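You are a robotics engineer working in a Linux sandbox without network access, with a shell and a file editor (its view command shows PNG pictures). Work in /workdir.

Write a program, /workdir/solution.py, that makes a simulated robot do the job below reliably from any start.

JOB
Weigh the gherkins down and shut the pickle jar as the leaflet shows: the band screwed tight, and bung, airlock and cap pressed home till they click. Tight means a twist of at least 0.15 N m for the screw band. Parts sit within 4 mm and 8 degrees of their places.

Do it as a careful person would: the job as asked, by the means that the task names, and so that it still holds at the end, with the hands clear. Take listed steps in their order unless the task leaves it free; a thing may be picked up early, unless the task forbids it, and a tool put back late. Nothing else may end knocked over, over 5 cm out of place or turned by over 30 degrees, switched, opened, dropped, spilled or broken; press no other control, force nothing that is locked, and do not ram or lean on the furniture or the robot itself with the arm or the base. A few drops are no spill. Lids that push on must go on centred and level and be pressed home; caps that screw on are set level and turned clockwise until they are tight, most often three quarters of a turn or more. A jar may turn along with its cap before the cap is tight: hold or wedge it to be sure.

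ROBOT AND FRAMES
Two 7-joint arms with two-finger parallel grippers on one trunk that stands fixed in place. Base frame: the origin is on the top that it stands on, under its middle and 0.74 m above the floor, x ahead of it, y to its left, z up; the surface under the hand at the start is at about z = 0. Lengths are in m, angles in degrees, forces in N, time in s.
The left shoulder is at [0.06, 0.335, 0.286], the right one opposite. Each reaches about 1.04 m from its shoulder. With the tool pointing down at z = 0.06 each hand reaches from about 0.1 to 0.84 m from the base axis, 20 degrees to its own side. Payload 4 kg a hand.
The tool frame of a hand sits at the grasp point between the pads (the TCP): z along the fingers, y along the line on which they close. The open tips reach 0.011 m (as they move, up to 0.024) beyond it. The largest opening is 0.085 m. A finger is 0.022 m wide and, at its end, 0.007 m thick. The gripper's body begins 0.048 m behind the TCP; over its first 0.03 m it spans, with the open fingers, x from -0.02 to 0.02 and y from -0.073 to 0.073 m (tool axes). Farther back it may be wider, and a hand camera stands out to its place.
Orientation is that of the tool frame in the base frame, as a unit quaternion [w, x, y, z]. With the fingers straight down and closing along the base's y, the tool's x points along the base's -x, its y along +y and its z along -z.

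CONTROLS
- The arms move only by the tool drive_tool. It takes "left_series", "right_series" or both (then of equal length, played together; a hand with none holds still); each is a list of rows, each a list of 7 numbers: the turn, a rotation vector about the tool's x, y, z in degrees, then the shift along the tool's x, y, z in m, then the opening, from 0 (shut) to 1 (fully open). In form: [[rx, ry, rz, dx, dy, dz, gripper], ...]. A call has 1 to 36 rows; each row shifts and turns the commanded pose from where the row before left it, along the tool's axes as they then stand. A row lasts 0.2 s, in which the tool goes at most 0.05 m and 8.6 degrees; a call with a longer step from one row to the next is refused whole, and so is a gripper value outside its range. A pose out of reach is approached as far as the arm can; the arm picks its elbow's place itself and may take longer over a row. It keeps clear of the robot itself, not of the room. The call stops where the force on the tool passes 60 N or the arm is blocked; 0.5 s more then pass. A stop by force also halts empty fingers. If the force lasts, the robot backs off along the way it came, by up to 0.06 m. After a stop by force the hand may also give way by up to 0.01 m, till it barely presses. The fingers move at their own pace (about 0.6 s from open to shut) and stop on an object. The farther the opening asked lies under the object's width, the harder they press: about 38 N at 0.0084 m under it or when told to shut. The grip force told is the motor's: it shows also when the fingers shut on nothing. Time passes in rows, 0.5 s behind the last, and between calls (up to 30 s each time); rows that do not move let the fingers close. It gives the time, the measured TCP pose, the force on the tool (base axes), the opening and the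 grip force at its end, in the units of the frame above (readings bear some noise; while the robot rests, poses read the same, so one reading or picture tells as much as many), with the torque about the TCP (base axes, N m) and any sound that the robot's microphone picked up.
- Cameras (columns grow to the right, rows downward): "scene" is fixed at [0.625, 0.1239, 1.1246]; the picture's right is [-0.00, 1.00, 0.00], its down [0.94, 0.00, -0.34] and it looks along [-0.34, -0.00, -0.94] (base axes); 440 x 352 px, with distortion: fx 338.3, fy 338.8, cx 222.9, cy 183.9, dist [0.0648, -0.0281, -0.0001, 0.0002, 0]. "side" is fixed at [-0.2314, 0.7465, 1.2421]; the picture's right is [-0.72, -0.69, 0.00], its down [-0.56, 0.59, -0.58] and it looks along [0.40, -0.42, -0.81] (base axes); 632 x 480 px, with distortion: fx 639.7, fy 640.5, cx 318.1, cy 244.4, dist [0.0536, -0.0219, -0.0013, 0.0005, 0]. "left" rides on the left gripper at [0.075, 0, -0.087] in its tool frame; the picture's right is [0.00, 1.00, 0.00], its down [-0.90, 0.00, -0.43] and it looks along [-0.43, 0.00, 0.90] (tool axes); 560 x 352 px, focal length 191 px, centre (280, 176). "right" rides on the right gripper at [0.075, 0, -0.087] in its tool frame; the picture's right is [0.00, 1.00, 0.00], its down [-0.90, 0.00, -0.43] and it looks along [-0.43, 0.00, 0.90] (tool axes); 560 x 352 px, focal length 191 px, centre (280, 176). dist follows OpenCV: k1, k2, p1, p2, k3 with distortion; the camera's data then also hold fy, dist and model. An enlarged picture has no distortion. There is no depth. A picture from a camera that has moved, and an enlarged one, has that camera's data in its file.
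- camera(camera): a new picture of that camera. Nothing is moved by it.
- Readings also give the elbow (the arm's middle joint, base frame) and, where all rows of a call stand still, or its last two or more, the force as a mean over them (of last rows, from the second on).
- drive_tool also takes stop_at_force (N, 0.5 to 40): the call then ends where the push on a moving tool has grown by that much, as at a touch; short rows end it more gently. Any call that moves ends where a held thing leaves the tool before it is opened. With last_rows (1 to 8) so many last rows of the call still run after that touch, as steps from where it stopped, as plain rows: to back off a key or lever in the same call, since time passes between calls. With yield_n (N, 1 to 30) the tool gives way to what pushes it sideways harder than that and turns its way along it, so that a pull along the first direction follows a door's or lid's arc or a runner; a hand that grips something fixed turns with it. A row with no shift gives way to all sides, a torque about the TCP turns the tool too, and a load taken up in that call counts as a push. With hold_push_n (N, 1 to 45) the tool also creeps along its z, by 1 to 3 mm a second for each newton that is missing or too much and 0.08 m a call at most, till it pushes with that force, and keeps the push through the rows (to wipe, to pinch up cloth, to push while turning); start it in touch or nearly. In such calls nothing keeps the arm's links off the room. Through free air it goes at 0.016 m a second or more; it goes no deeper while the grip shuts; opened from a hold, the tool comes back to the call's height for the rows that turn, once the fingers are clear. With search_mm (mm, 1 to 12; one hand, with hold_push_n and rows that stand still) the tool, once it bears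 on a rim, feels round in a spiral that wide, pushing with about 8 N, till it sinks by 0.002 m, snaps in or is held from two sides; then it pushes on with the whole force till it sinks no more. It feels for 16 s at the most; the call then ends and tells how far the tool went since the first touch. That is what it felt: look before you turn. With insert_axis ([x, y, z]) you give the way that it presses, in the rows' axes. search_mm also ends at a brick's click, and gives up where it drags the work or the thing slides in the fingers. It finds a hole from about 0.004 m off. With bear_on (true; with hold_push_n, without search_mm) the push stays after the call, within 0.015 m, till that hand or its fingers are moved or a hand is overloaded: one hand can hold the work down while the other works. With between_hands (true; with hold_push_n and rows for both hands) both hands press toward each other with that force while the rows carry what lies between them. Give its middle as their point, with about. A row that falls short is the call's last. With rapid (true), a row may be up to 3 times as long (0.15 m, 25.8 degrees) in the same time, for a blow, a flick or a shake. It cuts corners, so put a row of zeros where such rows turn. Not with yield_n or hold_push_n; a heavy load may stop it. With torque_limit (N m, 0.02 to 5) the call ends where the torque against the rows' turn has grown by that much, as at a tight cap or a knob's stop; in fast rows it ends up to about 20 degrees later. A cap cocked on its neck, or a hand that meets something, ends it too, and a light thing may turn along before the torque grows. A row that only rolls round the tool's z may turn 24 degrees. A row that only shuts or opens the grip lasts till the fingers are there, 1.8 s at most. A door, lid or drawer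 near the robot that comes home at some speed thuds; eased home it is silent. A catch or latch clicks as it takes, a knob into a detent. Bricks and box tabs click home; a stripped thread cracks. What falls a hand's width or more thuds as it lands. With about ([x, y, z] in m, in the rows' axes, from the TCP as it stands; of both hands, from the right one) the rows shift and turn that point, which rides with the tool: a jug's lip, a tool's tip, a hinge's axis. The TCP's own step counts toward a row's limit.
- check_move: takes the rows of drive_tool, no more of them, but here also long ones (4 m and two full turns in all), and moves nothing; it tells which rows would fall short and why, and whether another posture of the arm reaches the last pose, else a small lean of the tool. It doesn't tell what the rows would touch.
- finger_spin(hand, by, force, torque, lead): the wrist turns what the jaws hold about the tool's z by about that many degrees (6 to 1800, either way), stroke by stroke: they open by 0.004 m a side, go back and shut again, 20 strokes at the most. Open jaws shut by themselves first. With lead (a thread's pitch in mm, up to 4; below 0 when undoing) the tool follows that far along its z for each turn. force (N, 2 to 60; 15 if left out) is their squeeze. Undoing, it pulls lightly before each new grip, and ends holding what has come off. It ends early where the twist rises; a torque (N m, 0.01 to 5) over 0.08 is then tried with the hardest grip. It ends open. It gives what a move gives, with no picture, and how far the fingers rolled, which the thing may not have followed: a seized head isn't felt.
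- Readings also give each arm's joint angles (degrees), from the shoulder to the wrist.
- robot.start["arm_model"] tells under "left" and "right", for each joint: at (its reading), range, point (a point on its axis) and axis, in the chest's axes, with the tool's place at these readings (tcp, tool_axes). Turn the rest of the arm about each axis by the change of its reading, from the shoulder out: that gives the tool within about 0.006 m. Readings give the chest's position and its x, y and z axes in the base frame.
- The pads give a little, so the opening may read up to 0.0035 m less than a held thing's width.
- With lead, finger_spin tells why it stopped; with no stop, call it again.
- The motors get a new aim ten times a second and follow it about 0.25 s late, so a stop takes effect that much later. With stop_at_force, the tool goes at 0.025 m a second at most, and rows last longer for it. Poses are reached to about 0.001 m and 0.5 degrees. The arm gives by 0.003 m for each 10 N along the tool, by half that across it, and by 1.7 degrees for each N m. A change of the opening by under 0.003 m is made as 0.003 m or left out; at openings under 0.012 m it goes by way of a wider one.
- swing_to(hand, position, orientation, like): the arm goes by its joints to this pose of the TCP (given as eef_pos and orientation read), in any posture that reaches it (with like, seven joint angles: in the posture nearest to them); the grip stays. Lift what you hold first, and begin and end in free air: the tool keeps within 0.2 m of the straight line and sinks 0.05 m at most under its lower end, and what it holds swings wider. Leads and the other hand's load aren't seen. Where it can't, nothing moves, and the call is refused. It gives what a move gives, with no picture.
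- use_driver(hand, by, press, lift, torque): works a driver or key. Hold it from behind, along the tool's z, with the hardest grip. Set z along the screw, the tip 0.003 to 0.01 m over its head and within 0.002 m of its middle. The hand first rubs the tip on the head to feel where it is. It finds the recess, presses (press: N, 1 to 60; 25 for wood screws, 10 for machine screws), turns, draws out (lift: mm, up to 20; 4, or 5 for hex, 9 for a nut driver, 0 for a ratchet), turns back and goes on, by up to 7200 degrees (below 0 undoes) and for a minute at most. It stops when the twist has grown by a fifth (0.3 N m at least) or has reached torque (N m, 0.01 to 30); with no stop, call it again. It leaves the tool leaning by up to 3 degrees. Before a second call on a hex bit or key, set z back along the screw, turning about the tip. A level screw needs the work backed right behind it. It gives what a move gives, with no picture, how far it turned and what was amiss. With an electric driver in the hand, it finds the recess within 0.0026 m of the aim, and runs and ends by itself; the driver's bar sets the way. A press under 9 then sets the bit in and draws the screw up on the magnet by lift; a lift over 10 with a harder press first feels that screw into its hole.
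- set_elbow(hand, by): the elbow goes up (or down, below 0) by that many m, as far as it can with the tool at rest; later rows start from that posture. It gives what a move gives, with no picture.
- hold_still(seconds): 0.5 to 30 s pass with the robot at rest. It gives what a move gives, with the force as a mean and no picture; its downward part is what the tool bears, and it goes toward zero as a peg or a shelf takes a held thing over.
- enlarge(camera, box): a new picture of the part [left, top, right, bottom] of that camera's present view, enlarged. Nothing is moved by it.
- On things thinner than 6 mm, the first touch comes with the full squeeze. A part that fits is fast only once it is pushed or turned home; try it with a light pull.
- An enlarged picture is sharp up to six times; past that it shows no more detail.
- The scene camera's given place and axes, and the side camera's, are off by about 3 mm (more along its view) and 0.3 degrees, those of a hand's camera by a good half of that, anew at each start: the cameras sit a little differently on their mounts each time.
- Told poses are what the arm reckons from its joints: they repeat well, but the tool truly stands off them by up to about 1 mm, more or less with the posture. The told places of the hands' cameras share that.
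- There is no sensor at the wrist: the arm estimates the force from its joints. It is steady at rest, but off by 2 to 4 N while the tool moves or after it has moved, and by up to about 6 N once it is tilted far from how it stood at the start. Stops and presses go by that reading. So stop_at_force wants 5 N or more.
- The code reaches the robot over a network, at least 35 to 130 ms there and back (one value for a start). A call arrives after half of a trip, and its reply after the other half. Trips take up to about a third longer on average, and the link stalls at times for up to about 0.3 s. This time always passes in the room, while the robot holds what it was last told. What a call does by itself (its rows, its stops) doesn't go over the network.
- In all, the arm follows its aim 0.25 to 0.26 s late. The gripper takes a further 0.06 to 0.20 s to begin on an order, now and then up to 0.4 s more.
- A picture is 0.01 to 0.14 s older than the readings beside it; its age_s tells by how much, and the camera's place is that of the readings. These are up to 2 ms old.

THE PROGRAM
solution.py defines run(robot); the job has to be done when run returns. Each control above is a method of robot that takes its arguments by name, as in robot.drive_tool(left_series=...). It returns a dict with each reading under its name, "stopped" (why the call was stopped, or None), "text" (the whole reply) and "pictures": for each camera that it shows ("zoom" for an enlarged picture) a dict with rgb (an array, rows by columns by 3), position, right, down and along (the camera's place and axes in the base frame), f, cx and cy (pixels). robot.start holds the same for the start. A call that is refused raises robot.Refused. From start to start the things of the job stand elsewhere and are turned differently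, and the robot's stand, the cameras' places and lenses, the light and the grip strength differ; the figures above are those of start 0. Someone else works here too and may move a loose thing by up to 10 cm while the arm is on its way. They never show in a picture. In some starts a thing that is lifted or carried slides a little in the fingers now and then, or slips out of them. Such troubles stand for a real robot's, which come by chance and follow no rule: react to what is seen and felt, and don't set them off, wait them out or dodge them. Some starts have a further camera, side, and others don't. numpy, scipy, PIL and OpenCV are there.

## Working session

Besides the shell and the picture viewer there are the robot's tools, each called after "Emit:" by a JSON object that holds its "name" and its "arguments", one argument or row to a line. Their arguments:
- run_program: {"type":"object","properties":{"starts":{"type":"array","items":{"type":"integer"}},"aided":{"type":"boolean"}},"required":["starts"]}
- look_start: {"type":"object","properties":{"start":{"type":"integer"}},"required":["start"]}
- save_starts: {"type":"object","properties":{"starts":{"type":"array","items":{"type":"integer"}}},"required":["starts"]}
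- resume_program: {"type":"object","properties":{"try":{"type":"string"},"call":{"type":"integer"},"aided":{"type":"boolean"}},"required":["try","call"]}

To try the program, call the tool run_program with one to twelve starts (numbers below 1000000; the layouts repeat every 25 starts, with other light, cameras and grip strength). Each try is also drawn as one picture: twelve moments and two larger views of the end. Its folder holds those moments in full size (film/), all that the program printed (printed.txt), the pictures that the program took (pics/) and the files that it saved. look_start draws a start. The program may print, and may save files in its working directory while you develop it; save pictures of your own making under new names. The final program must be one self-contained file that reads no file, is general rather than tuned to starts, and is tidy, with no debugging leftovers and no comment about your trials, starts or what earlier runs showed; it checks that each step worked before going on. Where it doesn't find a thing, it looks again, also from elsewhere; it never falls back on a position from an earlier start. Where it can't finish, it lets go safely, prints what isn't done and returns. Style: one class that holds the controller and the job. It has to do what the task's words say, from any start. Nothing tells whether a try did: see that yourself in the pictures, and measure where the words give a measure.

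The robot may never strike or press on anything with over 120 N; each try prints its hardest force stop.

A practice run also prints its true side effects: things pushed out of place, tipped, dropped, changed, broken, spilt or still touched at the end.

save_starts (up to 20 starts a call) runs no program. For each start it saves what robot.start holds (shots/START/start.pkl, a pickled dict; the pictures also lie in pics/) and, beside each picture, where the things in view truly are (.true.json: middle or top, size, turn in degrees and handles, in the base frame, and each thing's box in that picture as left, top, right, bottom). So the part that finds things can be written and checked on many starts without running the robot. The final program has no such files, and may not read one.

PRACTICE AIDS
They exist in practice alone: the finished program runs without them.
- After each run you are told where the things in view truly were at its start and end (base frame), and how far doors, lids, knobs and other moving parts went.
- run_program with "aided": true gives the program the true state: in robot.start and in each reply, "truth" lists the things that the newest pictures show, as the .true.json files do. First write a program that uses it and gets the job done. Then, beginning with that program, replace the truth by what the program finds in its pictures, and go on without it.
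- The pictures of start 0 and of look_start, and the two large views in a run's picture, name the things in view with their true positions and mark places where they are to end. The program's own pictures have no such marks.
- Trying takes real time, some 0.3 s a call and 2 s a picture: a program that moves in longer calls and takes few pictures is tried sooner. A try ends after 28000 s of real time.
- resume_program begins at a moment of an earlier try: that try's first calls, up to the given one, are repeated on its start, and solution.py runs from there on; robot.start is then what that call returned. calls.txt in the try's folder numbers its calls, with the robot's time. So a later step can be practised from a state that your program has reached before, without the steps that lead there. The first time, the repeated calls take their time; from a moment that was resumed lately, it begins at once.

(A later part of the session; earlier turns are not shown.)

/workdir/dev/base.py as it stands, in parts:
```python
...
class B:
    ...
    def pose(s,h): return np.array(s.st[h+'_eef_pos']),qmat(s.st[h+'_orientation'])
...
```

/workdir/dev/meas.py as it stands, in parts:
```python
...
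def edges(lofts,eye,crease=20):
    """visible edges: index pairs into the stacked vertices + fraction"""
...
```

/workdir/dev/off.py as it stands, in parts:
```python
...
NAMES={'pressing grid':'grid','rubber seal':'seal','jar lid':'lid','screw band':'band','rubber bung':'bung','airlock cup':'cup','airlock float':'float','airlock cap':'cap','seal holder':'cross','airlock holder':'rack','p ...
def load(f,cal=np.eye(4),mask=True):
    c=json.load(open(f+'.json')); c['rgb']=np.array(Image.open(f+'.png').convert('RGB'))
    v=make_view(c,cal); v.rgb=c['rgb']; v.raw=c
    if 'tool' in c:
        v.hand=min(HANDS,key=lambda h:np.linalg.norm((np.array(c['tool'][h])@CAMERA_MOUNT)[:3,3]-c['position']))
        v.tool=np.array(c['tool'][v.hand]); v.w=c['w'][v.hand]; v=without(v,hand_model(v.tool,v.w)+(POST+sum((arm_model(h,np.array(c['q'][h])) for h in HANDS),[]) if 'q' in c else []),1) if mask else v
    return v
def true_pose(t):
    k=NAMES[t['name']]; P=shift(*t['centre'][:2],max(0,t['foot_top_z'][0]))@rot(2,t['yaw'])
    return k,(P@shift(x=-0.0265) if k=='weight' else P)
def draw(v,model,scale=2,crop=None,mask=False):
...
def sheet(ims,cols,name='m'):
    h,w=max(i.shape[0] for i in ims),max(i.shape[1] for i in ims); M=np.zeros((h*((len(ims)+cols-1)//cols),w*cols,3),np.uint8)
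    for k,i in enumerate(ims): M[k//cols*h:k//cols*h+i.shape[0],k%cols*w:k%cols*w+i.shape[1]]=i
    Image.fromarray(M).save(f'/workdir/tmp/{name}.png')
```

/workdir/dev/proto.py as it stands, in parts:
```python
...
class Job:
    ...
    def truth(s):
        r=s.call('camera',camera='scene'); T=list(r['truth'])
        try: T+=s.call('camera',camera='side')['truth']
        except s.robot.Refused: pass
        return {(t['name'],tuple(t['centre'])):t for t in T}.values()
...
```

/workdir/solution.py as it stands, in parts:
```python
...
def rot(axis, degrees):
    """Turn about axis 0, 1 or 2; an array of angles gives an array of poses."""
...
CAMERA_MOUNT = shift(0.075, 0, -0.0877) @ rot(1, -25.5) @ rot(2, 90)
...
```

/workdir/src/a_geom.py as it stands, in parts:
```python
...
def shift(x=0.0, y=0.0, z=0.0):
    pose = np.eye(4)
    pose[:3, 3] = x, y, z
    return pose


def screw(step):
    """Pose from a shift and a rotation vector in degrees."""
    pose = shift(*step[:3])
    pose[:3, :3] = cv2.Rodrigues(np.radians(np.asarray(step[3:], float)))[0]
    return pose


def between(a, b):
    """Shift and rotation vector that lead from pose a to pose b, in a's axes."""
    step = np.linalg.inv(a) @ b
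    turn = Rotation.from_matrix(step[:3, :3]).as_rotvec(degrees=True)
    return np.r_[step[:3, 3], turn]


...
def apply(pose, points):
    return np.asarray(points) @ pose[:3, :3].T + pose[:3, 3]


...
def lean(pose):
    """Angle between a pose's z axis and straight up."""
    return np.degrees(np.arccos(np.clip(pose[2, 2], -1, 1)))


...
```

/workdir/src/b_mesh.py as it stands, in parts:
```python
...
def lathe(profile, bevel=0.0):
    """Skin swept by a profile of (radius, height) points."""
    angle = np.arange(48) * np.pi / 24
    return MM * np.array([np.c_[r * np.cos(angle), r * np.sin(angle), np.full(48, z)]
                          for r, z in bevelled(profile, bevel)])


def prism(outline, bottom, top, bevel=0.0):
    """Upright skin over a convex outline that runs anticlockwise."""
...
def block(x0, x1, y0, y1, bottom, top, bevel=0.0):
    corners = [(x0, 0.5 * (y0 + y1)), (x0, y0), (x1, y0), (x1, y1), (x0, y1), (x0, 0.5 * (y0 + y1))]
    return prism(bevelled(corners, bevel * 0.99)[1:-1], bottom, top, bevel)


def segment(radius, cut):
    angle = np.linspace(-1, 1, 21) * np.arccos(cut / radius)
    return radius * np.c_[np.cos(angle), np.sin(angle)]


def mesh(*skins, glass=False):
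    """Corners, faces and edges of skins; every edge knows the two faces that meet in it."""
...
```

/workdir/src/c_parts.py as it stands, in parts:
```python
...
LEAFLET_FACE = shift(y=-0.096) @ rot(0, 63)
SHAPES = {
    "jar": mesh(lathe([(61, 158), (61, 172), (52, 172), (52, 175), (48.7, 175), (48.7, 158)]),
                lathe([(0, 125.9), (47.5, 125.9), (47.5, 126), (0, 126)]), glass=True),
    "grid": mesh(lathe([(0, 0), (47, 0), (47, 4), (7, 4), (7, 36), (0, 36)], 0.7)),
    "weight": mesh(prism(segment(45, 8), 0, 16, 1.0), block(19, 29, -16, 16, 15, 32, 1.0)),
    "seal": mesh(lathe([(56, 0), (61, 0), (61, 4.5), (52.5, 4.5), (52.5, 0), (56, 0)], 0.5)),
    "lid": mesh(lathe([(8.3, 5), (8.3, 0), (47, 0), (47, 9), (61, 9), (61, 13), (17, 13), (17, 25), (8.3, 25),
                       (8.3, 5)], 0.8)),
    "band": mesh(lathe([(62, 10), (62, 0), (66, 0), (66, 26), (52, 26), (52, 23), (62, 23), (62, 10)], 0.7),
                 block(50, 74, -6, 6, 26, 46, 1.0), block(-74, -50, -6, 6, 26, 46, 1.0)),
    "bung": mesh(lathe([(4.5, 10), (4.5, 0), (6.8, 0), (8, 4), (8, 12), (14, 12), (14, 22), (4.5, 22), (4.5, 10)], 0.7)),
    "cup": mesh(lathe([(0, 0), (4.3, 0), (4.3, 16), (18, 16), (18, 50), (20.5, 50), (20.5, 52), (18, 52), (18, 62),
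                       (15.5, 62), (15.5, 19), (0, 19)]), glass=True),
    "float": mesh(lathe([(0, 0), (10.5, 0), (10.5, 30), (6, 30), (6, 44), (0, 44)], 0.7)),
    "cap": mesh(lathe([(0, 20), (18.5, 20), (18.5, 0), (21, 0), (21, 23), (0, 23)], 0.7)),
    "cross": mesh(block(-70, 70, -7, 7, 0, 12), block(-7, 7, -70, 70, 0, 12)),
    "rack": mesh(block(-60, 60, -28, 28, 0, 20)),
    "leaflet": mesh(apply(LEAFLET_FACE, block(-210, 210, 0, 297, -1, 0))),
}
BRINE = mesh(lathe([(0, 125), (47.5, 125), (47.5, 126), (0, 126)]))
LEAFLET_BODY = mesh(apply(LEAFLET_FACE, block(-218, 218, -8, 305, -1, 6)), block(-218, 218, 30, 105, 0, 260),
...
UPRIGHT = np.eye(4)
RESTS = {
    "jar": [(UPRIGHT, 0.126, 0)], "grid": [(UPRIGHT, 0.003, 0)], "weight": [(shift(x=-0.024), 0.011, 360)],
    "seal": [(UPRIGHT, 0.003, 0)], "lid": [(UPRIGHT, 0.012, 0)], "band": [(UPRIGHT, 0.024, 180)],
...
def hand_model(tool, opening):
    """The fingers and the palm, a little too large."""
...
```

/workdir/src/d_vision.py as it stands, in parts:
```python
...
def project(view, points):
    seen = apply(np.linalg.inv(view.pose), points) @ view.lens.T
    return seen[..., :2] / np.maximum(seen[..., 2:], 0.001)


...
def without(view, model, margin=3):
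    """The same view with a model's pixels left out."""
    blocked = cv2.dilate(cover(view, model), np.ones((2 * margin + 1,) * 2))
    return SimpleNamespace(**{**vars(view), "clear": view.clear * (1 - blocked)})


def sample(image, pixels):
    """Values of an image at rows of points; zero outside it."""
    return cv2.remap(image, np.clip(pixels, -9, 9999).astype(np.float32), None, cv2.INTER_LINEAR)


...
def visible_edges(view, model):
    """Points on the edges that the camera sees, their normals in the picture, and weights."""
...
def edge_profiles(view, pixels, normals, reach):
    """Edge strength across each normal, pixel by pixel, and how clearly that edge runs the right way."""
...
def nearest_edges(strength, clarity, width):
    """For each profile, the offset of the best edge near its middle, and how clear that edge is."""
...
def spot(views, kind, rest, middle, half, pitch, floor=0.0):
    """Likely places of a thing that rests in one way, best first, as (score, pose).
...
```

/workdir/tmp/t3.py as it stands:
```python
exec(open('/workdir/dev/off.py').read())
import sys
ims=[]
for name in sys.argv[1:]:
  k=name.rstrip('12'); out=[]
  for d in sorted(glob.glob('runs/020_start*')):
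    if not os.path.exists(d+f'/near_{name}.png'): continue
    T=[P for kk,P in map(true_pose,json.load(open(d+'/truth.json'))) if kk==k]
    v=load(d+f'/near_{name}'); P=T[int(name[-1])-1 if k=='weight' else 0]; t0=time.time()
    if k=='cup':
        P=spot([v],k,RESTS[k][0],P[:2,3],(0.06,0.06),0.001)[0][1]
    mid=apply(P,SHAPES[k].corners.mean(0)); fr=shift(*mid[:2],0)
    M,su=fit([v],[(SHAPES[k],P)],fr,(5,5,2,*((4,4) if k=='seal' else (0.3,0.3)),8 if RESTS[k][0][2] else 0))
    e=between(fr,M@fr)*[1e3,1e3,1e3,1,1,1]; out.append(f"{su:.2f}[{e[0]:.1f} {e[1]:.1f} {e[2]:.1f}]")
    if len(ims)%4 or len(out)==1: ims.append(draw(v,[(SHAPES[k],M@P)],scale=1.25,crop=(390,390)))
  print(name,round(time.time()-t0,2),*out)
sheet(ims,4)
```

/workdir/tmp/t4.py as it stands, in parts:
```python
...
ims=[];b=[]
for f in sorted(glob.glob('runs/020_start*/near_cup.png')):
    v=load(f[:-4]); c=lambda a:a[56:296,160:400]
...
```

View /workdir/tmp/m.png

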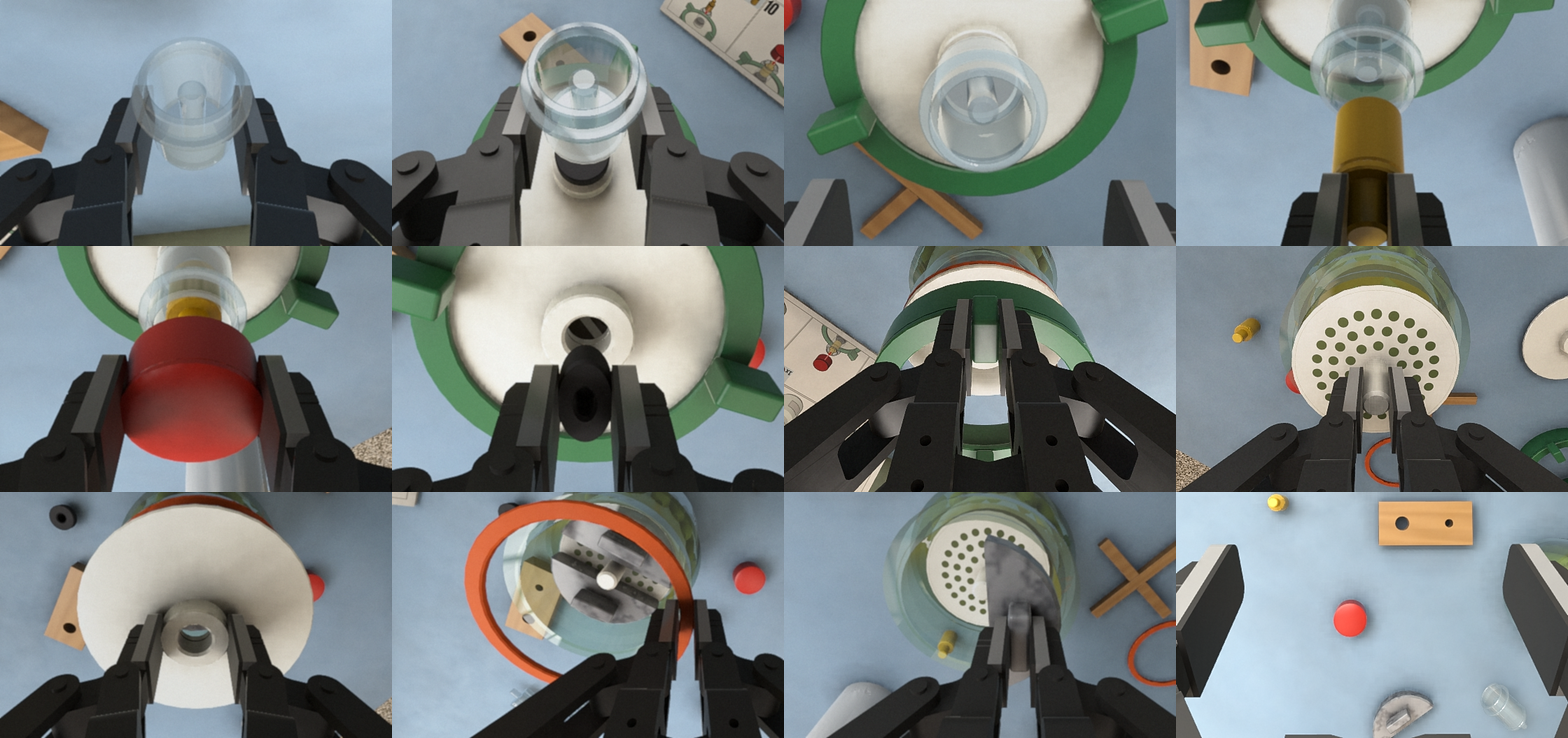

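```bash
cd /workdir; cat > tmp/t5.py <<'E'
exec(open('/workdir/dev/off.py').read())
def pads(half=42.5,thick=7,w=11,tip=11,length=37.5,c=3):
    o=[(-w,tip-length),(w,tip-length),(w,tip-c),(w-0.3*c,tip-0.3*c),(w-c,tip),(c-w,tip),(0.3*c-w,tip-0.3*c),(-w,tip-c)]
    return mesh(apply(rot(0,90),prism(o,half,half+thick)),apply(rot(0,90),prism(o,-half-thick,-half)))
ims=[]
for f in ['runs/020_start1/pads_left','runs/020_start8/pads_right']:
    v=load(f,mask=False); v.rgb=(255*(v.rgb/255)**0.6).astype(np.uint8); ims.append(draw(v,[(pads(),v.tool)],scale=2.5)[150:880]); print(v.w)
sheet(ims,1)
for t in json.load(open('runs/020_start1/truth.json')): print(t['name'],t['size'],t['foot_top_z'],end='; ')
E
python3 tmp/t5.py; ls runs/005_start0/*.json | head -3; python3 -c "
import json;print(json.load(open('/workdir/runs/005_start0/jar_lid_1.json')).keys(),json.load(open('/workdir/runs/007_start0/j1.json')).keys())"
```

```text
0.0851
0.0852
pressing grid [0.094, 0.094, 0.036] [0.0, 0.036]; marble weight [0.037, 0.089, 0.032] [0.0, 0.032]; marble weight [0.037, 0.089, 0.032] [0.0, 0.032]; rubber seal [0.122, 0.122, 0.004] [-0.003, 0.021]; jar lid [0.122, 0.122, 0.025] [0.0, 0.025]; airlock float [0.021, 0.021, 0.044] [0.0, 0.044]; screw band [0.148, 0.132, 0.046] [0.0, 0.046]; rubber bung [0.028, 0.028, 0.022] [0.0, 0.022]; airlock cup [0.041, 0.041, 0.062] [-0.011, 0.047]; airlock cap [0.042, 0.042, 0.023] [0.0, 0.023]; pickle jar [0.14, 0.14, 0.175] [0.0, 0.175]; airlock holder [0.12, 0.056, 0.02] [0.0, 0.02]; seal holder [0.14, 0.14, 0.012] [0.0, 0.012]; leaflet [0.42, 0.193, 0.265] [0.0, 0.265]; runs/005_start0/airlock_cap_0.json
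runs/005_start0/airlock_cap_1.json
runs/005_start0/airlock_cup_0.json
dict_keys(['position', 'right', 'down', 'along', 'f', 'cx', 'cy', 'age_s']) dict_keys(['position', 'right', 'down', 'along', 'f', 'cx', 'cy', 'age_s'])
```

View /workdir/tmp/m.png

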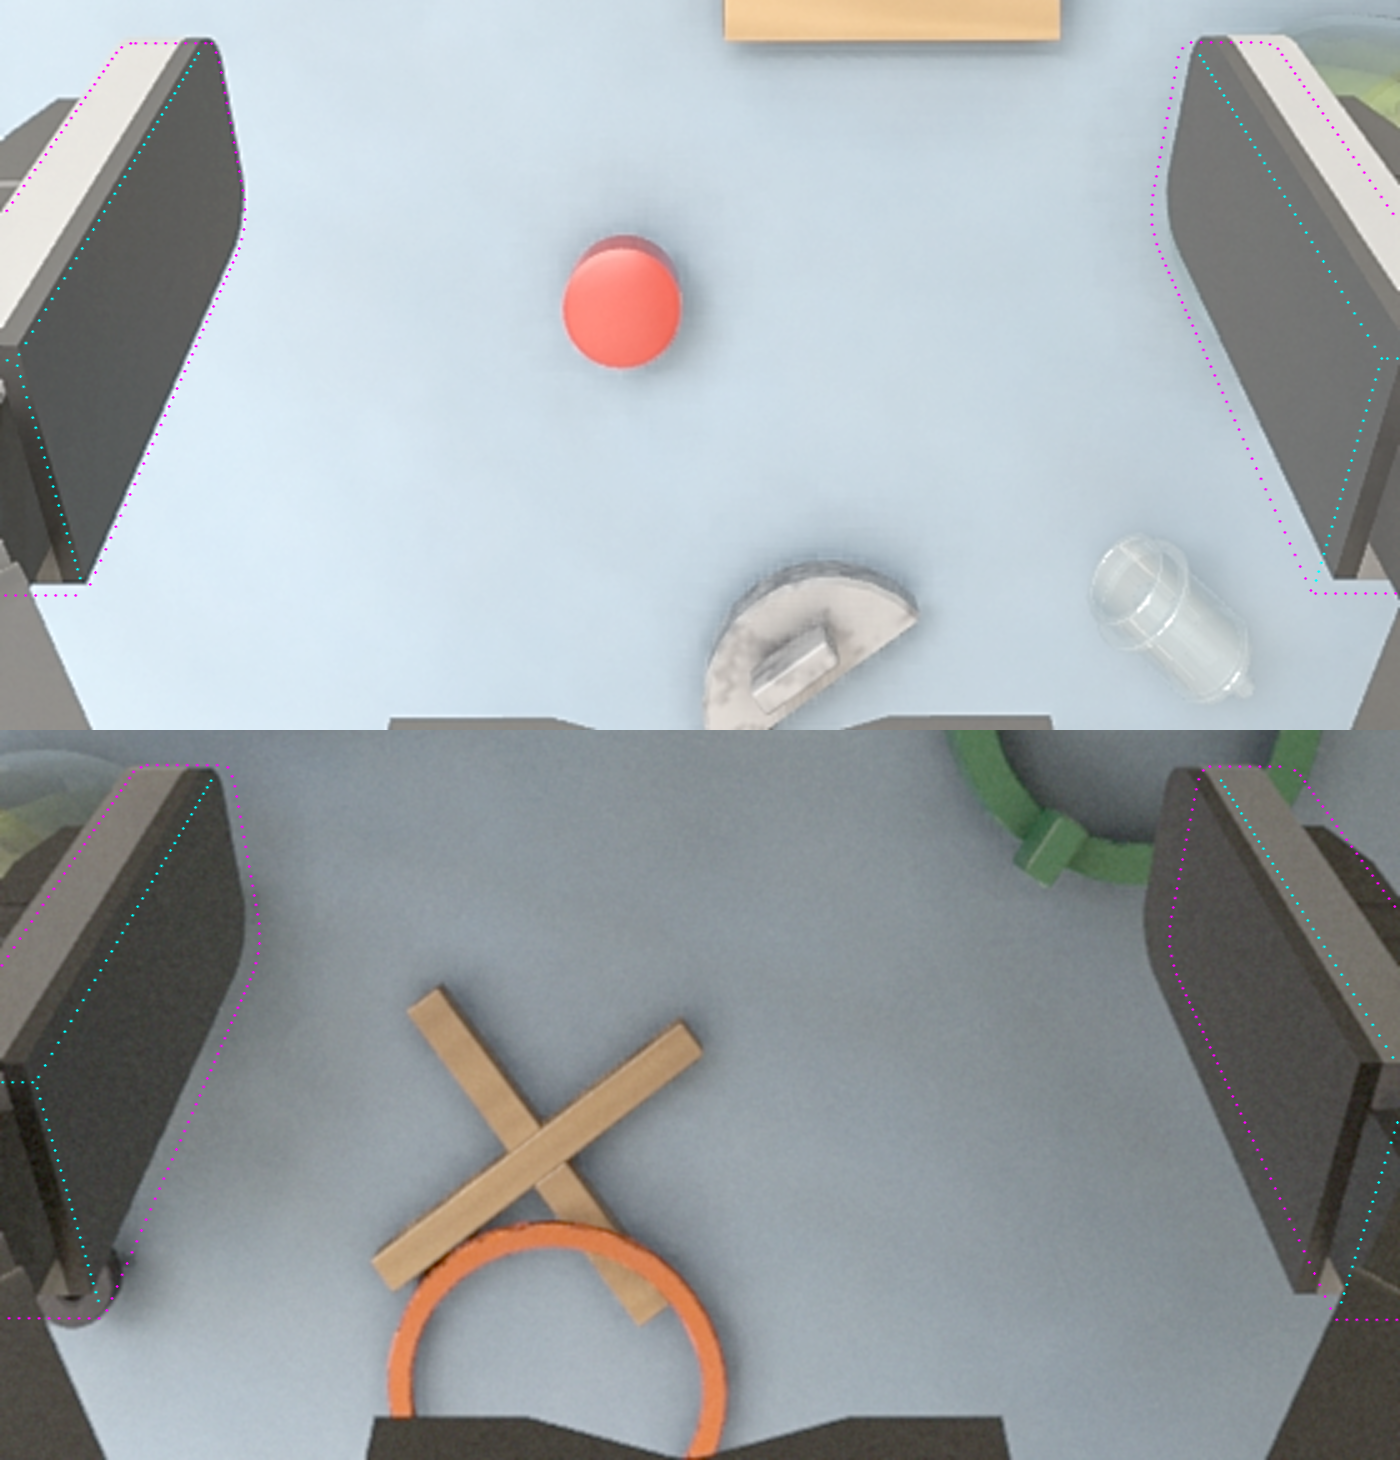

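```bash
cd /workdir; cat > dev/ba.py <<'E'
exec(open('/workdir/dev/off.py').read())
import sys,pickle
def pads(half,s,thick,w,tip,length,c):
    o=[(-w,tip-length),(w,tip-length),(w,tip-c),(w-0.3*c,tip-0.3*c),(w-c,tip),(c-w,tip),(0.3*c-w,tip-0.3*c),(-w,tip-c)]
    return mesh(*[apply(rot(2,a)@rot(0,90),prism(o,half+p,half+q)) for a in(0,180) for p,q in((0,s),(s,thick))])
PAR={
'pads':(pads,dict(half=42.7,s=1.6,thick=7.5,w=11,tip=11,length=37,c=3)),
'jar':(lambda R,zc,zt,r,zl,ri,rb,zb:mesh(lathe([(R,zc),(R,zt),(r,zt),(r,zl),(ri,zl),(ri,zc)]),lathe([(0,zb-.1),(rb,zb-.1),(rb,zb),(0,zb)]),glass=True),dict(R=61,zc=158,zt=172,r=52,zl=175,ri=48.7,rb=47.5,zb=126)),
'grid':(lambda R,h,r,H,b:mesh(lathe([(0,0),(R,0),(R,h),(r,h),(r,H),(0,H)],b)),dict(R=47,h=4,r=7,H=36,b=.7)),
'weight':(lambda R,cut,h,x0,x1,y,H,b:mesh(prism(segment(R,cut),0,h),block(x0,x1,-y,y,h-1,H,b)),dict(R=45,cut=8,h=16,x0=19,x1=29,y=16,H=32,b=1)),
'seal':(lambda R,r,h,b:mesh(lathe([(56,0),(R,0),(R,h),(r,h),(r,0),(56,0)],b)),dict(R=61,r=52.5,h=4.5,b=.5)),
'lid':(lambda r,rp,z0,z1,R,rb,H,b:mesh(lathe([(r,5),(r,0),(rp,0),(rp,z0),(R,z0),(R,z1),(rb,z1),(rb,H),(r,H),(r,5)],b)),dict(r=8.3,rp=47,z0=9,z1=13,R=61,rb=17,H=25,b=.8)),
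'band':(lambda ri,R,h,r,h0,x0,x1,y,H,b,bl:mesh(lathe([(ri,10),(ri,0),(R,0),(R,h),(r,h),(r,h0),(ri,h0),(ri,10)],b),block(x0,x1,-y,y,h,H,bl),block(-x1,-x0,-y,y,h,H,bl)),dict(ri=62,R=66,h=26,r=52,h0=23,x0=50,x1=74,y=6,H=46,b=.7,bl=1)),
'bung':(lambda r,r0,r1,z1,z2,R,H,b:mesh(lathe([(r,10),(r,0),(r0,0),(r1,z1),(r1,z2),(R,z2),(R,H),(r,H),(r,10)],b)),dict(r=4.5,r0=6.8,r1=8,z1=4,z2=12,R=14,H=22,b=.7)),
'float':(lambda R,h,r,H,b:mesh(lathe([(0,0),(R,0),(R,h),(r,h),(r,H),(0,H)],b)),dict(R=10.5,h=30,r=6,H=44,b=.7)),
'cap':(lambda R,H,b:mesh(lathe([(0,20),(18.5,20),(18.5,0),(R,0),(R,H),(0,H)],b)),dict(R=21,H=23,b=.7)),
}
obs=[]
for d in sorted(glob.glob('runs/020_start*')):
    T=list(map(true_pose,json.load(open(d+'/truth.json'))))
    for f in sorted(glob.glob(d+'/near_*.png')+glob.glob(d+'/pads*.png')):
        name=os.path.basename(f)[:-4].replace('near_',''); k=name.rstrip('12').split('_')[0]
        if k not in PAR: continue
        v=load(f[:-4],mask=k!='pads')
        P=v.tool if k=='pads' else [P for kk,P in T if kk==k][int(name[-1])-1 if k=='weight' else 0]
        obs.append(dict(k=k,v=v,P=P,cam=(d,v.hand),f=f))
T=[true_pose(t) for f in glob.glob('shots/0/pics/*.true.json') for t in json.load(open(f))]
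for f in sorted(glob.glob('runs/005_start0/*_?.png')+glob.glob('runs/007_start0/j?.png')):
    k=NAMES.get(os.path.basename(f)[:-6].replace('_',' '),'jar')
    if k not in PAR: continue
    v=load(f[:-4]); c=[P for kk,P in T if kk==k]; P=min(c,key=lambda P:np.linalg.norm(project(v,P[:3,3])-[280,176]))
    v=without(v,hand_model(v.pose@np.linalg.inv(CAMERA_MOUNT),0.085))
    obs.append(dict(k=k,v=v,P=P,cam=('0',f),f=f))
val={k:dict(p) for k,(f,p) in PAR.items()}
good=[]
for o in obs:
    k=o['k']; S=PAR[k][0](**val[k]); M,su=fit([o['v']],[(S,o['P'])],o['P'],(2,2,2,.2,.2,.2) if k=='pads' else (4,4,2,*((4,4) if k=='seal' else (.3,.3)),3))
    o['Q']=M@o['P']; e=between(o['P'],o['Q'])
    if su>0.45 and np.linalg.norm(e[:2])<0.007: good.append(o)
obs=good; cams=sorted({o['cam'] for o in obs}); keys=[(k,n) for k in val for n in val[k]]
print(len(obs),len(cams))
C={c:np.zeros(6) for c in cams}; U=np.array([1e-3]*3+[1]*3)
def dense(S):
    t=np.linspace(0,1,40)[:,None,None]; return (S.corners[S.edges[:,0]]*(1-t)+S.corners[S.edges[:,1]]*t).reshape(-1,3)
for it in range(8):
    N=len(keys)+6*len(cams)+6*len(obs); A=np.zeros((N,N)); b=np.zeros(N); rms={}
    SH={k:PAR[k][0](**val[k]) for k in val}; D={k:dense(SH[k]) for k in val}; TR={k:cKDTree(D[k]) for k in val}
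    DP={(k,n):(dense(PAR[k][0](**{**val[k],n:val[k][n]+0.01}))-D[k])/0.01 for k,n in keys}
    for i,o in enumerate(obs):
        k,v,Q=o['k'],o['v'],o['Q']; ci=len(keys)+6*cams.index(o['cam']); oi=len(keys)+6*len(cams)+6*i
        pts,nr,w=visible_edges(v,[(SH[k],Q)]); px=project(v,pts); off,cl=nearest_edges(*edge_profiles(v,px,nr,6),2.5 if it<3 else 1.5)
        loc=apply(np.linalg.inv(Q),pts); idx=TR[k].query(loc)[1]; ki=[j for j,x in enumerate(keys) if x[0]==k]
        J=[((project(v,apply(Q,loc+0.01*DP[keys[j]][idx]))-px)*nr).sum(1)/0.01 for j in ki]+[((project(v,apply(Q@screw(0.01*u*U),loc))-px)*nr).sum(1)/0.01 for u in np.eye(6)]
        J=np.array(J).T; tw=0.2*w*cl/(1+(off/(1.5 if it<3 else 0.7))**2); ii=ki+list(range(oi,oi+6))
        A[np.ix_(ii,ii)]+=J.T@(tw[:,None]*J); b[ii]+=J.T@(tw*off); rms.setdefault(k,[]).append((np.abs(off)<0.7)@(w*cl)/(w@cl))
        res=lambda c,q:between(o['P'],v.pose@screw(c*U)@np.linalg.inv(v.pose)@Q@screw(q*U))/U
        r0=res(C[o['cam']],np.zeros(6)); o['r']=r0
        J=np.array([(res(C[o['cam']]+0.01*u,np.zeros(6))-r0)/0.01 for u in np.eye(6)]+[(res(C[o['cam']],0.01*u)-r0)/0.01 for u in np.eye(6)]).T
        sg=np.array([.03,.03,.03,.02,.02,.02] if k=='pads' else [2,2,20,10,10,10] if k=='seal' and abs(r0[2])>2.5 else [.7,.7,.5,.1,.1,1]); ii=list(range(ci,ci+6))+list(range(oi,oi+6))
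        tw=1/sg**2/(1+(r0/sg/3)**2 if it>1 and k!='pads' else 1); A[np.ix_(ii,ii)]+=J.T@(tw[:,None]*J); b[ii]-=J.T@(tw*r0)
    for j,(k,n) in enumerate(keys):
        s=0.3 if n in('H','b','bl') else 1.0; A[j,j]+=1/s**2; b[j]-=(val[k][n]-PAR[k][1][n])/s**2
    for j,c in enumerate(cams):
        ii=np.arange(6)+len(keys)+6*j; s=np.array([1.3]*3+[.15]*3); A[ii,ii]+=1/s**2; b[ii]-=C[c]/s**2
    x=np.linalg.solve(A,b)
    for j,(k,n) in enumerate(keys): val[k][n]=max(0.05,val[k][n]+x[j])
    for j,c in enumerate(cams): C[c]=C[c]+x[len(keys)+6*j:][:6]
    for i,o in enumerate(obs): o['Q']=o['Q']@screw(x[len(keys)+6*len(cams)+6*i:][:6]*U)
sd=np.sqrt(np.diag(np.linalg.inv(A)))
for k in val: print(k,len(rms[k]),'%.2f'%np.mean(rms[k]),' '.join(f"{n}={val[k][n]:.2f}±{sd[keys.index((k,n))]:.2f}" for n in val[k]),'res',np.sqrt(np.mean([o['r'][:3]**2 for o in obs if o['k']==k],0)))
c=np.array([C[c] for c in cams if c[0]!='0']); print(c.mean(0),c.std(0))
pickle.dump((val,C,[(o['k'],o['f'],o['Q']) for o in obs]),open('tmp/ba.pkl','wb'))
E
time python3 dev/ba.py
```

```text
Traceback (most recent call last):
  File "/workdir/dev/ba.py", line 27, in <module>
    T=[true_pose(t) for f in glob.glob('shots/0/pics/*.true.json') for t in json.load(open(f))]
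       ~~~~~~~~~^^^
  File "<string>", line 14, in true_pose
TypeError: string indices must be integers, not 'str'

real	0m2.463s
user	0m2.093s
sys	0m0.493s
```

```bash
cd /workdir; sed -i "s/for t in json.load(open(f))\]/for t in json.load(open(f))['things']]/" dev/ba.py; time python3 dev/ba.py
```

```text
107 41
pads 16 0.95 half=42.54±0.07 s=1.53±0.02 thick=6.64±0.03 w=10.89±0.03 tip=10.89±0.19 length=37.23±0.10 c=4.31±0.14 res [0. 0. 0.]
jar 13 0.66 R=60.85±0.14 zc=158.00±1.00 zt=172.20±0.36 r=51.97±0.13 zl=175.25±0.36 ri=48.79±0.12 rb=48.12±0.12 zb=124.33±0.43 res [0.69 0.28 0.19]
grid 9 0.91 R=47.17±0.14 h=4.53±0.49 r=7.00±0.11 H=35.89±0.28 b=1.13±0.18 res [0.58 0.65 0.23]
weight 17 0.56 R=45.04±0.10 cut=8.04±0.12 h=15.12±0.21 x0=19.45±0.13 x1=28.57±0.13 y=15.46±0.09 H=31.64±0.16 b=0.24±0.09 res [0.79 0.6  0.26]
seal 9 0.87 R=60.87±0.13 r=52.69±0.10 h=3.33±0.38 b=0.32±0.18 res [1.98 1.09 2.74]
lid 9 0.93 r=8.17±0.12 rp=47.00±1.00 z0=9.18±0.89 z1=13.29±0.40 R=60.53±0.14 rb=16.77±0.08 H=24.96±0.26 b=0.25±0.15 res [0.75 0.74 0.28]
band 7 0.76 ri=63.56±0.27 R=65.74±0.15 h=26.10±0.32 r=51.82±0.13 h0=22.88±0.38 x0=49.93±0.20 x1=73.38±0.21 y=5.77±0.10 H=46.06±0.24 b=0.80±0.15 bl=1.14±0.17 res [0.64 1.03 0.22]
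bung 9 0.91 r=4.81±0.08 r0=6.65±0.24 r1=8.32±0.40 z1=3.73±0.90 z2=13.11±0.27 R=13.93±0.04 H=21.50±0.23 b=0.05±0.07 res [1.27 1.31 0.14]
float 9 0.85 R=10.45±0.05 h=29.04±0.25 r=5.95±0.05 H=43.89±0.21 b=0.87±0.08 res [0.51 0.38 0.1 ]
cap 9 0.86 R=20.69±0.05 H=22.31±0.23 b=0.56±0.13 res [0.44 1.15 0.16]
[ 0.24 -0.03  0.45  0.02  0.04  0.04] [1.48 0.97 1.64 0.07 0.08 0.08]
real	0m11.061s
user	0m18.277s
sys	0m0.594s
```

```bash
cd /workdir; python3 - <<'E'
p='src/c_parts.py'; s=open(p).read()
i,j=s.index('SHAPES = {'),s.index('    "cross": mesh')
s=s[:i]+'''SHAPES = {
    "jar": mesh(lathe([(60.85, 158), (60.85, 172.1), (52, 172.1), (52, 175.1), (48.8, 175.1), (48.8, 158)]),
                lathe([(0, 124.2), (48.1, 124.2), (48.1, 124.3), (0, 124.3)]), glass=True),
    "grid": mesh(lathe([(0, 0), (47.15, 0), (47.15, 4.3), (7, 4.3), (7, 36), (0, 36)], 1.0)),
    "weight": mesh(prism(segment(45, 8), 0, 15.1), block(19.45, 28.55, -15.5, 15.5, 14, 31.7)),
    "seal": mesh(lathe([(56, 0), (60.85, 0), (60.85, 3.5), (52.7, 3.5), (52.7, 0), (56, 0)], 0.3)),
    "lid": mesh(lathe([(8.2, 5), (8.2, 0), (47, 0), (47, 9.2), (60.55, 9.2), (60.55, 13.3), (16.8, 13.3), (16.8, 25),
                       (8.2, 25), (8.2, 5)], 0.25)),
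    "band": mesh(lathe([(63, 10), (63, 0), (65.75, 0), (65.75, 26), (51.8, 26), (51.8, 23), (63, 23), (63, 10)], 0.8),
                 block(50, 73.4, -5.8, 5.8, 26, 46, 1.1), block(-73.4, -50, -5.8, 5.8, 26, 46, 1.1)),
    "bung": mesh(lathe([(4.8, 10), (4.8, 0), (6.7, 0), (8, 4), (8, 13), (13.95, 13), (13.95, 21.6), (4.8, 21.6),
                        (4.8, 10)])),
    "cup": mesh(lathe([(0, 0), (4.3, 0), (4.3, 16), (18, 16), (18, 50), (20.5, 50), (20.5, 52), (18, 52), (18, 62),
                       (15.5, 62), (15.5, 19), (0, 19)]), glass=True),
    "float": mesh(lathe([(0, 0), (10.45, 0), (10.45, 29), (5.95, 29), (5.95, 43.9), (0, 43.9)], 0.85)),
    "cap": mesh(lathe([(0, 20), (18.5, 20), (18.5, 0), (20.7, 0), (20.7, 22.4), (0, 22.4)], 0.55)),
'''+s[j:]
s=s.replace('''BRINE = mesh(lathe([(0, 125), (47.5, 125), (47.5, 126), (0, 126)]))''','''PAD = [(-10.9, -26.3), (10.9, -26.3), (10.9, 6.6), (9.6, 9.6), (6.6, 10.9), (-6.6, 10.9), (-9.6, 9.6), (-10.9, 6.6)]
OPEN_PADS = mesh(*(apply(rot(2, side) @ rot(0, 90), prism(PAD, *layer))
                   for side in (0, 180) for layer in ((42.54, 44.07), (44.07, 49.18))))
BRINE = mesh(lathe([(0, 124), (48, 124), (48, 125), (0, 125)]))''').replace('"jar": [(UPRIGHT, 0.126, 0)]','"jar": [(UPRIGHT, 0.1245, 0)]')
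open(p,'w').write(s)
E
cat > tmp/t4.py <<'E'
exec(open('/workdir/dev/off.py').read())
ims=[]
for f in ['005_start0/airlock_cup_0','005_start0/airlock_cup_1','005_start0/airlock_cup_2','016_start0/cup_s1','017_start0/cup_s3','016_start0/cup_h0']:
    v=load('runs/'+f); r=v.rgb.astype(float); ims.append(np.clip(120+(r-np.median(r,axis=(0,1)))*(3 if f[2]=='5' or 'h0' in f else 1.5),0,255).astype(np.uint8))
sheet(ims,3)
E
python3 tmp/t4.py
```

```text
(no output)
```

View /workdir/tmp/m.png

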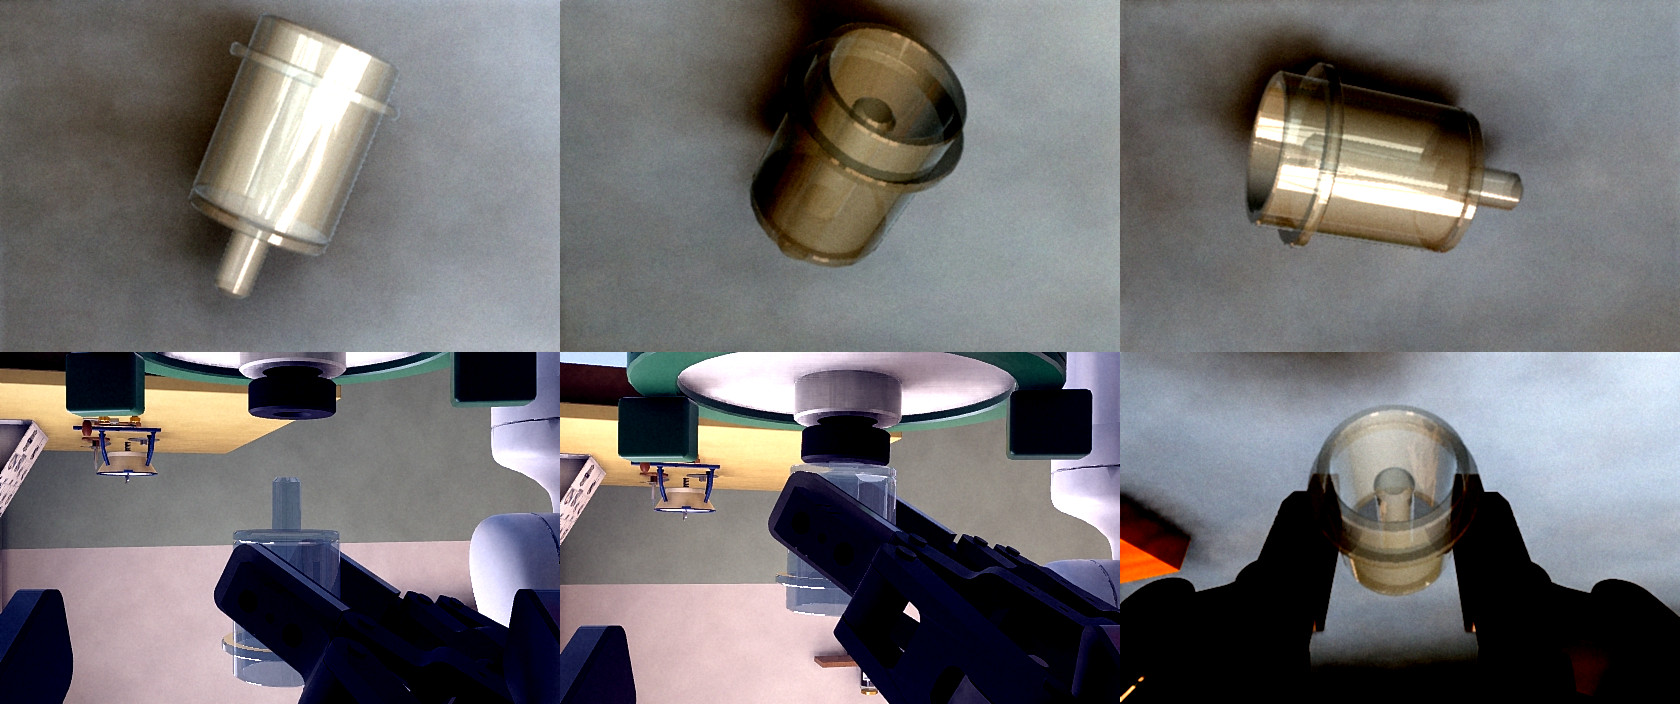

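```bash
cd /workdir; python3 - <<'E'
p='src/d_vision.py'; s=open(p).read()
s=s.replace('''def sample(image''','''def heightened(view):
    """The same view with enough contrast to show clear plastic."""
    warmth = cv2.GaussianBlur(view.colour[..., 0] - view.colour[..., 1], (0, 0), 0.8)
    return SimpleNamespace(**{**vars(view), "tone": np.dstack([2.5 * view.tone, 900 * warmth])})


def sample(image''')
open(p,'w').write(s)
p='src/c_parts.py'; s=open(p).read()
i,j=s.index('    "cup": mesh'),s.index('    "float": mesh')
s=s[:i]+'''    "cup": mesh(lathe([(0, 0), (4.3, 0), (4.3, 16), (17.5, 16), (17.5, 50), (20.5, 50), (20.5, 52), (17.5, 52),
                       (17.5, 62), (0, 62)]), glass=True),
'''+s[j:]
open(p,'w').write(s)
E
sed -i "s/    if k=='cup':/    if k=='cup':\n        v=heightened(v); v.rgb=np.clip(110+(v.rgb-np.median(v.rgb,axis=(0,1)))*3,0,255).astype(np.uint8)/; s/if len(ims)%4 or len(out)==1:/if len(ims)%4 or len(out)==1 or len(sys.argv)==2:/" tmp/t3.py; python3 tmp/t3.py cup
```

```text
cup 0.23 0.48[-0.4 -0.1 -3.2] 0.29[-0.1 1.4 -1.0] 0.68[1.0 0.7 -1.4] 0.44[3.9 1.1 -2.2] 0.45[-1.7 0.7 -2.5] 0.49[0.9 -0.6 -1.0] 0.45[3.1 -5.5 -1.9]
```

View /workdir/tmp/m.png

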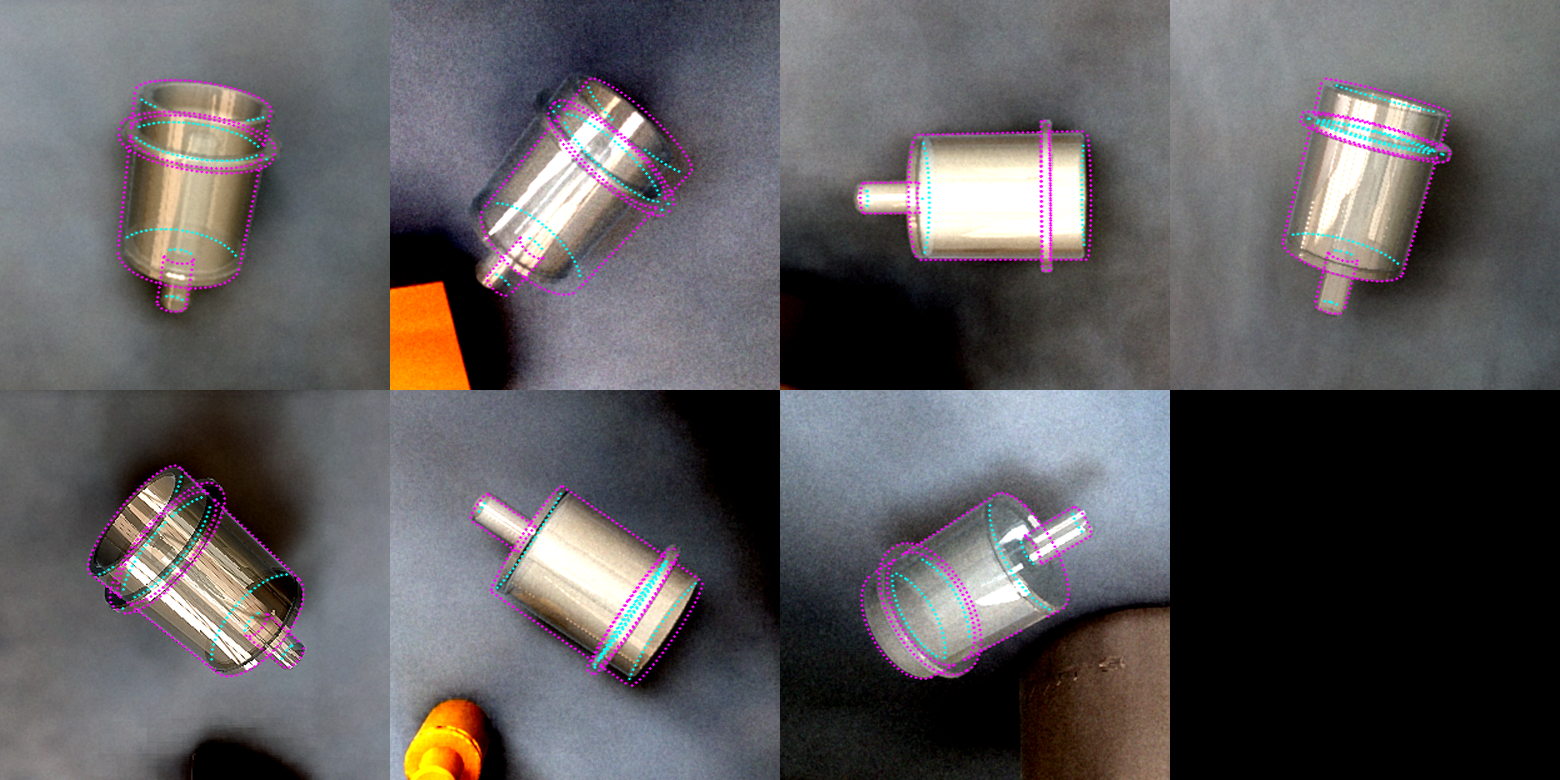

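```bash
cd /workdir; python3 - <<'E'
s=open('dev/ba.py').read()
s=s.replace("}\nobs=[]","'cup':(lambda r,z0,R,z1,Rf,z2,H,ri,rp,zp:mesh(lathe([(0,0),(r,0),(r,z0),(R,z0),(R,z1),(Rf,z1),(Rf,z2),(R,z2),(R,H),(ri,H),(ri,18),(rp,18),(rp,zp),(0,zp)])),dict(r=4.3,z0=16,R=17.1,z1=50,Rf=20.4,z2=52,H=62,ri=15.5,rp=4.3,zp=44)),\n}\nobs=[]")
s=s.replace("        obs.append(dict(k=k,v=v,P=P,cam=(d,v.hand),f=f))","        if k=='cup': v=heightened(v); P=spot([v],k,RESTS[k][0],P[:2,3],(0.06,0.06),0.001)[0][1]\n        obs.append(dict(k=k,v=v,P=P,cam=(d,v.hand),f=f))")
s=s.replace("    obs.append(dict(k=k,v=v,P=P,cam=('0',f),f=f))","    if k=='cup': v=heightened(v); P=shift(*P[:2,3])@rot(2,157.5)@RESTS[k][0][0]\n    obs.append(dict(k=k,v=v,P=P,cam=('0',f),f=f))")
s=s.replace("M,su=fit([o['v']],[(S,o['P'])],o['P'],(2,2,2,.2,.2,.2) if k=='pads' else","M,su=fit([o['v']],[(S,o['P'])],shift(*apply(o['P'],[0,0,.031])) if k=='cup' else o['P'],(4,4,2,1,1,8) if k=='cup' else (2,2,2,.2,.2,.2) if k=='pads' else")
s=s.replace("    if su>0.45 and","    if k=='cup': print(o['f'],round(su,2),e*[1e3,1e3,1e3,1,1,1])\n    if su>0.45 and").replace("np.linalg.norm(e[:2])<0.007","np.linalg.norm(e[:2])<0.007+(k=='cup')")
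s=s.replace("if k=='pads' else [2,2,20","if k=='pads' else [.5,20,20,20,2,1] if k=='cup' else [2,2,20")
s+="\nsheet([draw(SimpleNamespace(**{**vars(o['v']),'rgb':np.clip(110+(o['v'].rgb-np.median(o['v'].rgb,axis=(0,1)))*3,0,255).astype(np.uint8)}),[(SH['cup'],o['Q'])],scale=1.2,crop=(380,380)) for o in obs if o['k']=='cup'],4); print([(round(lean(o['Q']),1),round(apply(o['Q'],[0,0,.031])[2]*1e3,1)) for o in obs if o['k']=='cup'])"
open('dev/ba.py','w').write(s)
E
python3 dev/ba.py | grep -i "cup\|^\["
```

```text
runs/020_start1/near_cup.png 0.61 [ 3.92 -2.18 -0.9  -1.01  0.47  0.1 ]
runs/020_start2/near_cup.png 0.56 [ 2.09  2.47 -2.76 -3.52  0.55  0.28]
runs/020_start4/near_cup.png 0.74 [-0.38 -1.29  0.89 -4.1   0.04  0.34]
runs/020_start5/near_cup.png 0.61 [ 0.63 -0.28  2.34  5.51  0.21 -0.48]
runs/020_start6/near_cup.png 0.63 [ 1.96  0.64 -1.34 -0.53  0.4   0.07]
runs/020_start8/near_cup.png 0.49 [ 1.75 -0.37 -0.05 -4.03 -0.24  0.36]
runs/020_start9/near_cup.png 0.59 [ 0.75 -3.11 -5.83  1.13  0.32 -0.09]
runs/005_start0/airlock_cup_0.png 0.67 [ 0.8   1.56  2.14 -0.72 -0.48  0.05]
runs/005_start0/airlock_cup_1.png 0.56 [ 4.54 -0.83 -3.19 -0.64 -0.03  0.03]
runs/005_start0/airlock_cup_2.png 0.69 [ 3.8   1.29  0.11 -1.79  0.25  0.16]
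cup 10 0.57 r=3.79±0.09 z0=16.99±0.21 R=16.78±0.05 z1=50.87±0.22 Rf=20.42±0.11 z2=52.97±0.21 H=61.44±0.20 ri=14.76±0.16 rp=4.30±1.00 zp=44.00±1.00 res [0.12 1.78 2.76]
[ 0.24 -0.03  0.42  0.02  0.04  0.04] [1.48 0.97 1.64 0.07 0.08 0.08]
[(np.float64(84.9), np.float64(18.0)), (np.float64(85.3), np.float64(18.3)), (np.float64(83.6), np.float64(20.3)), (np.float64(85.1), np.float64(17.9)), (np.float64(85.2), np.float64(20.6)), (np.float64(84.0), np.float64(16.6)), (np.float64(83.1), np.float64(18.9)), (np.float64(82.9), np.float64(19.4)), (np.float64(84.5), np.float64(17.8)), (np.float64(84.3), np.float64(17.3))]
```

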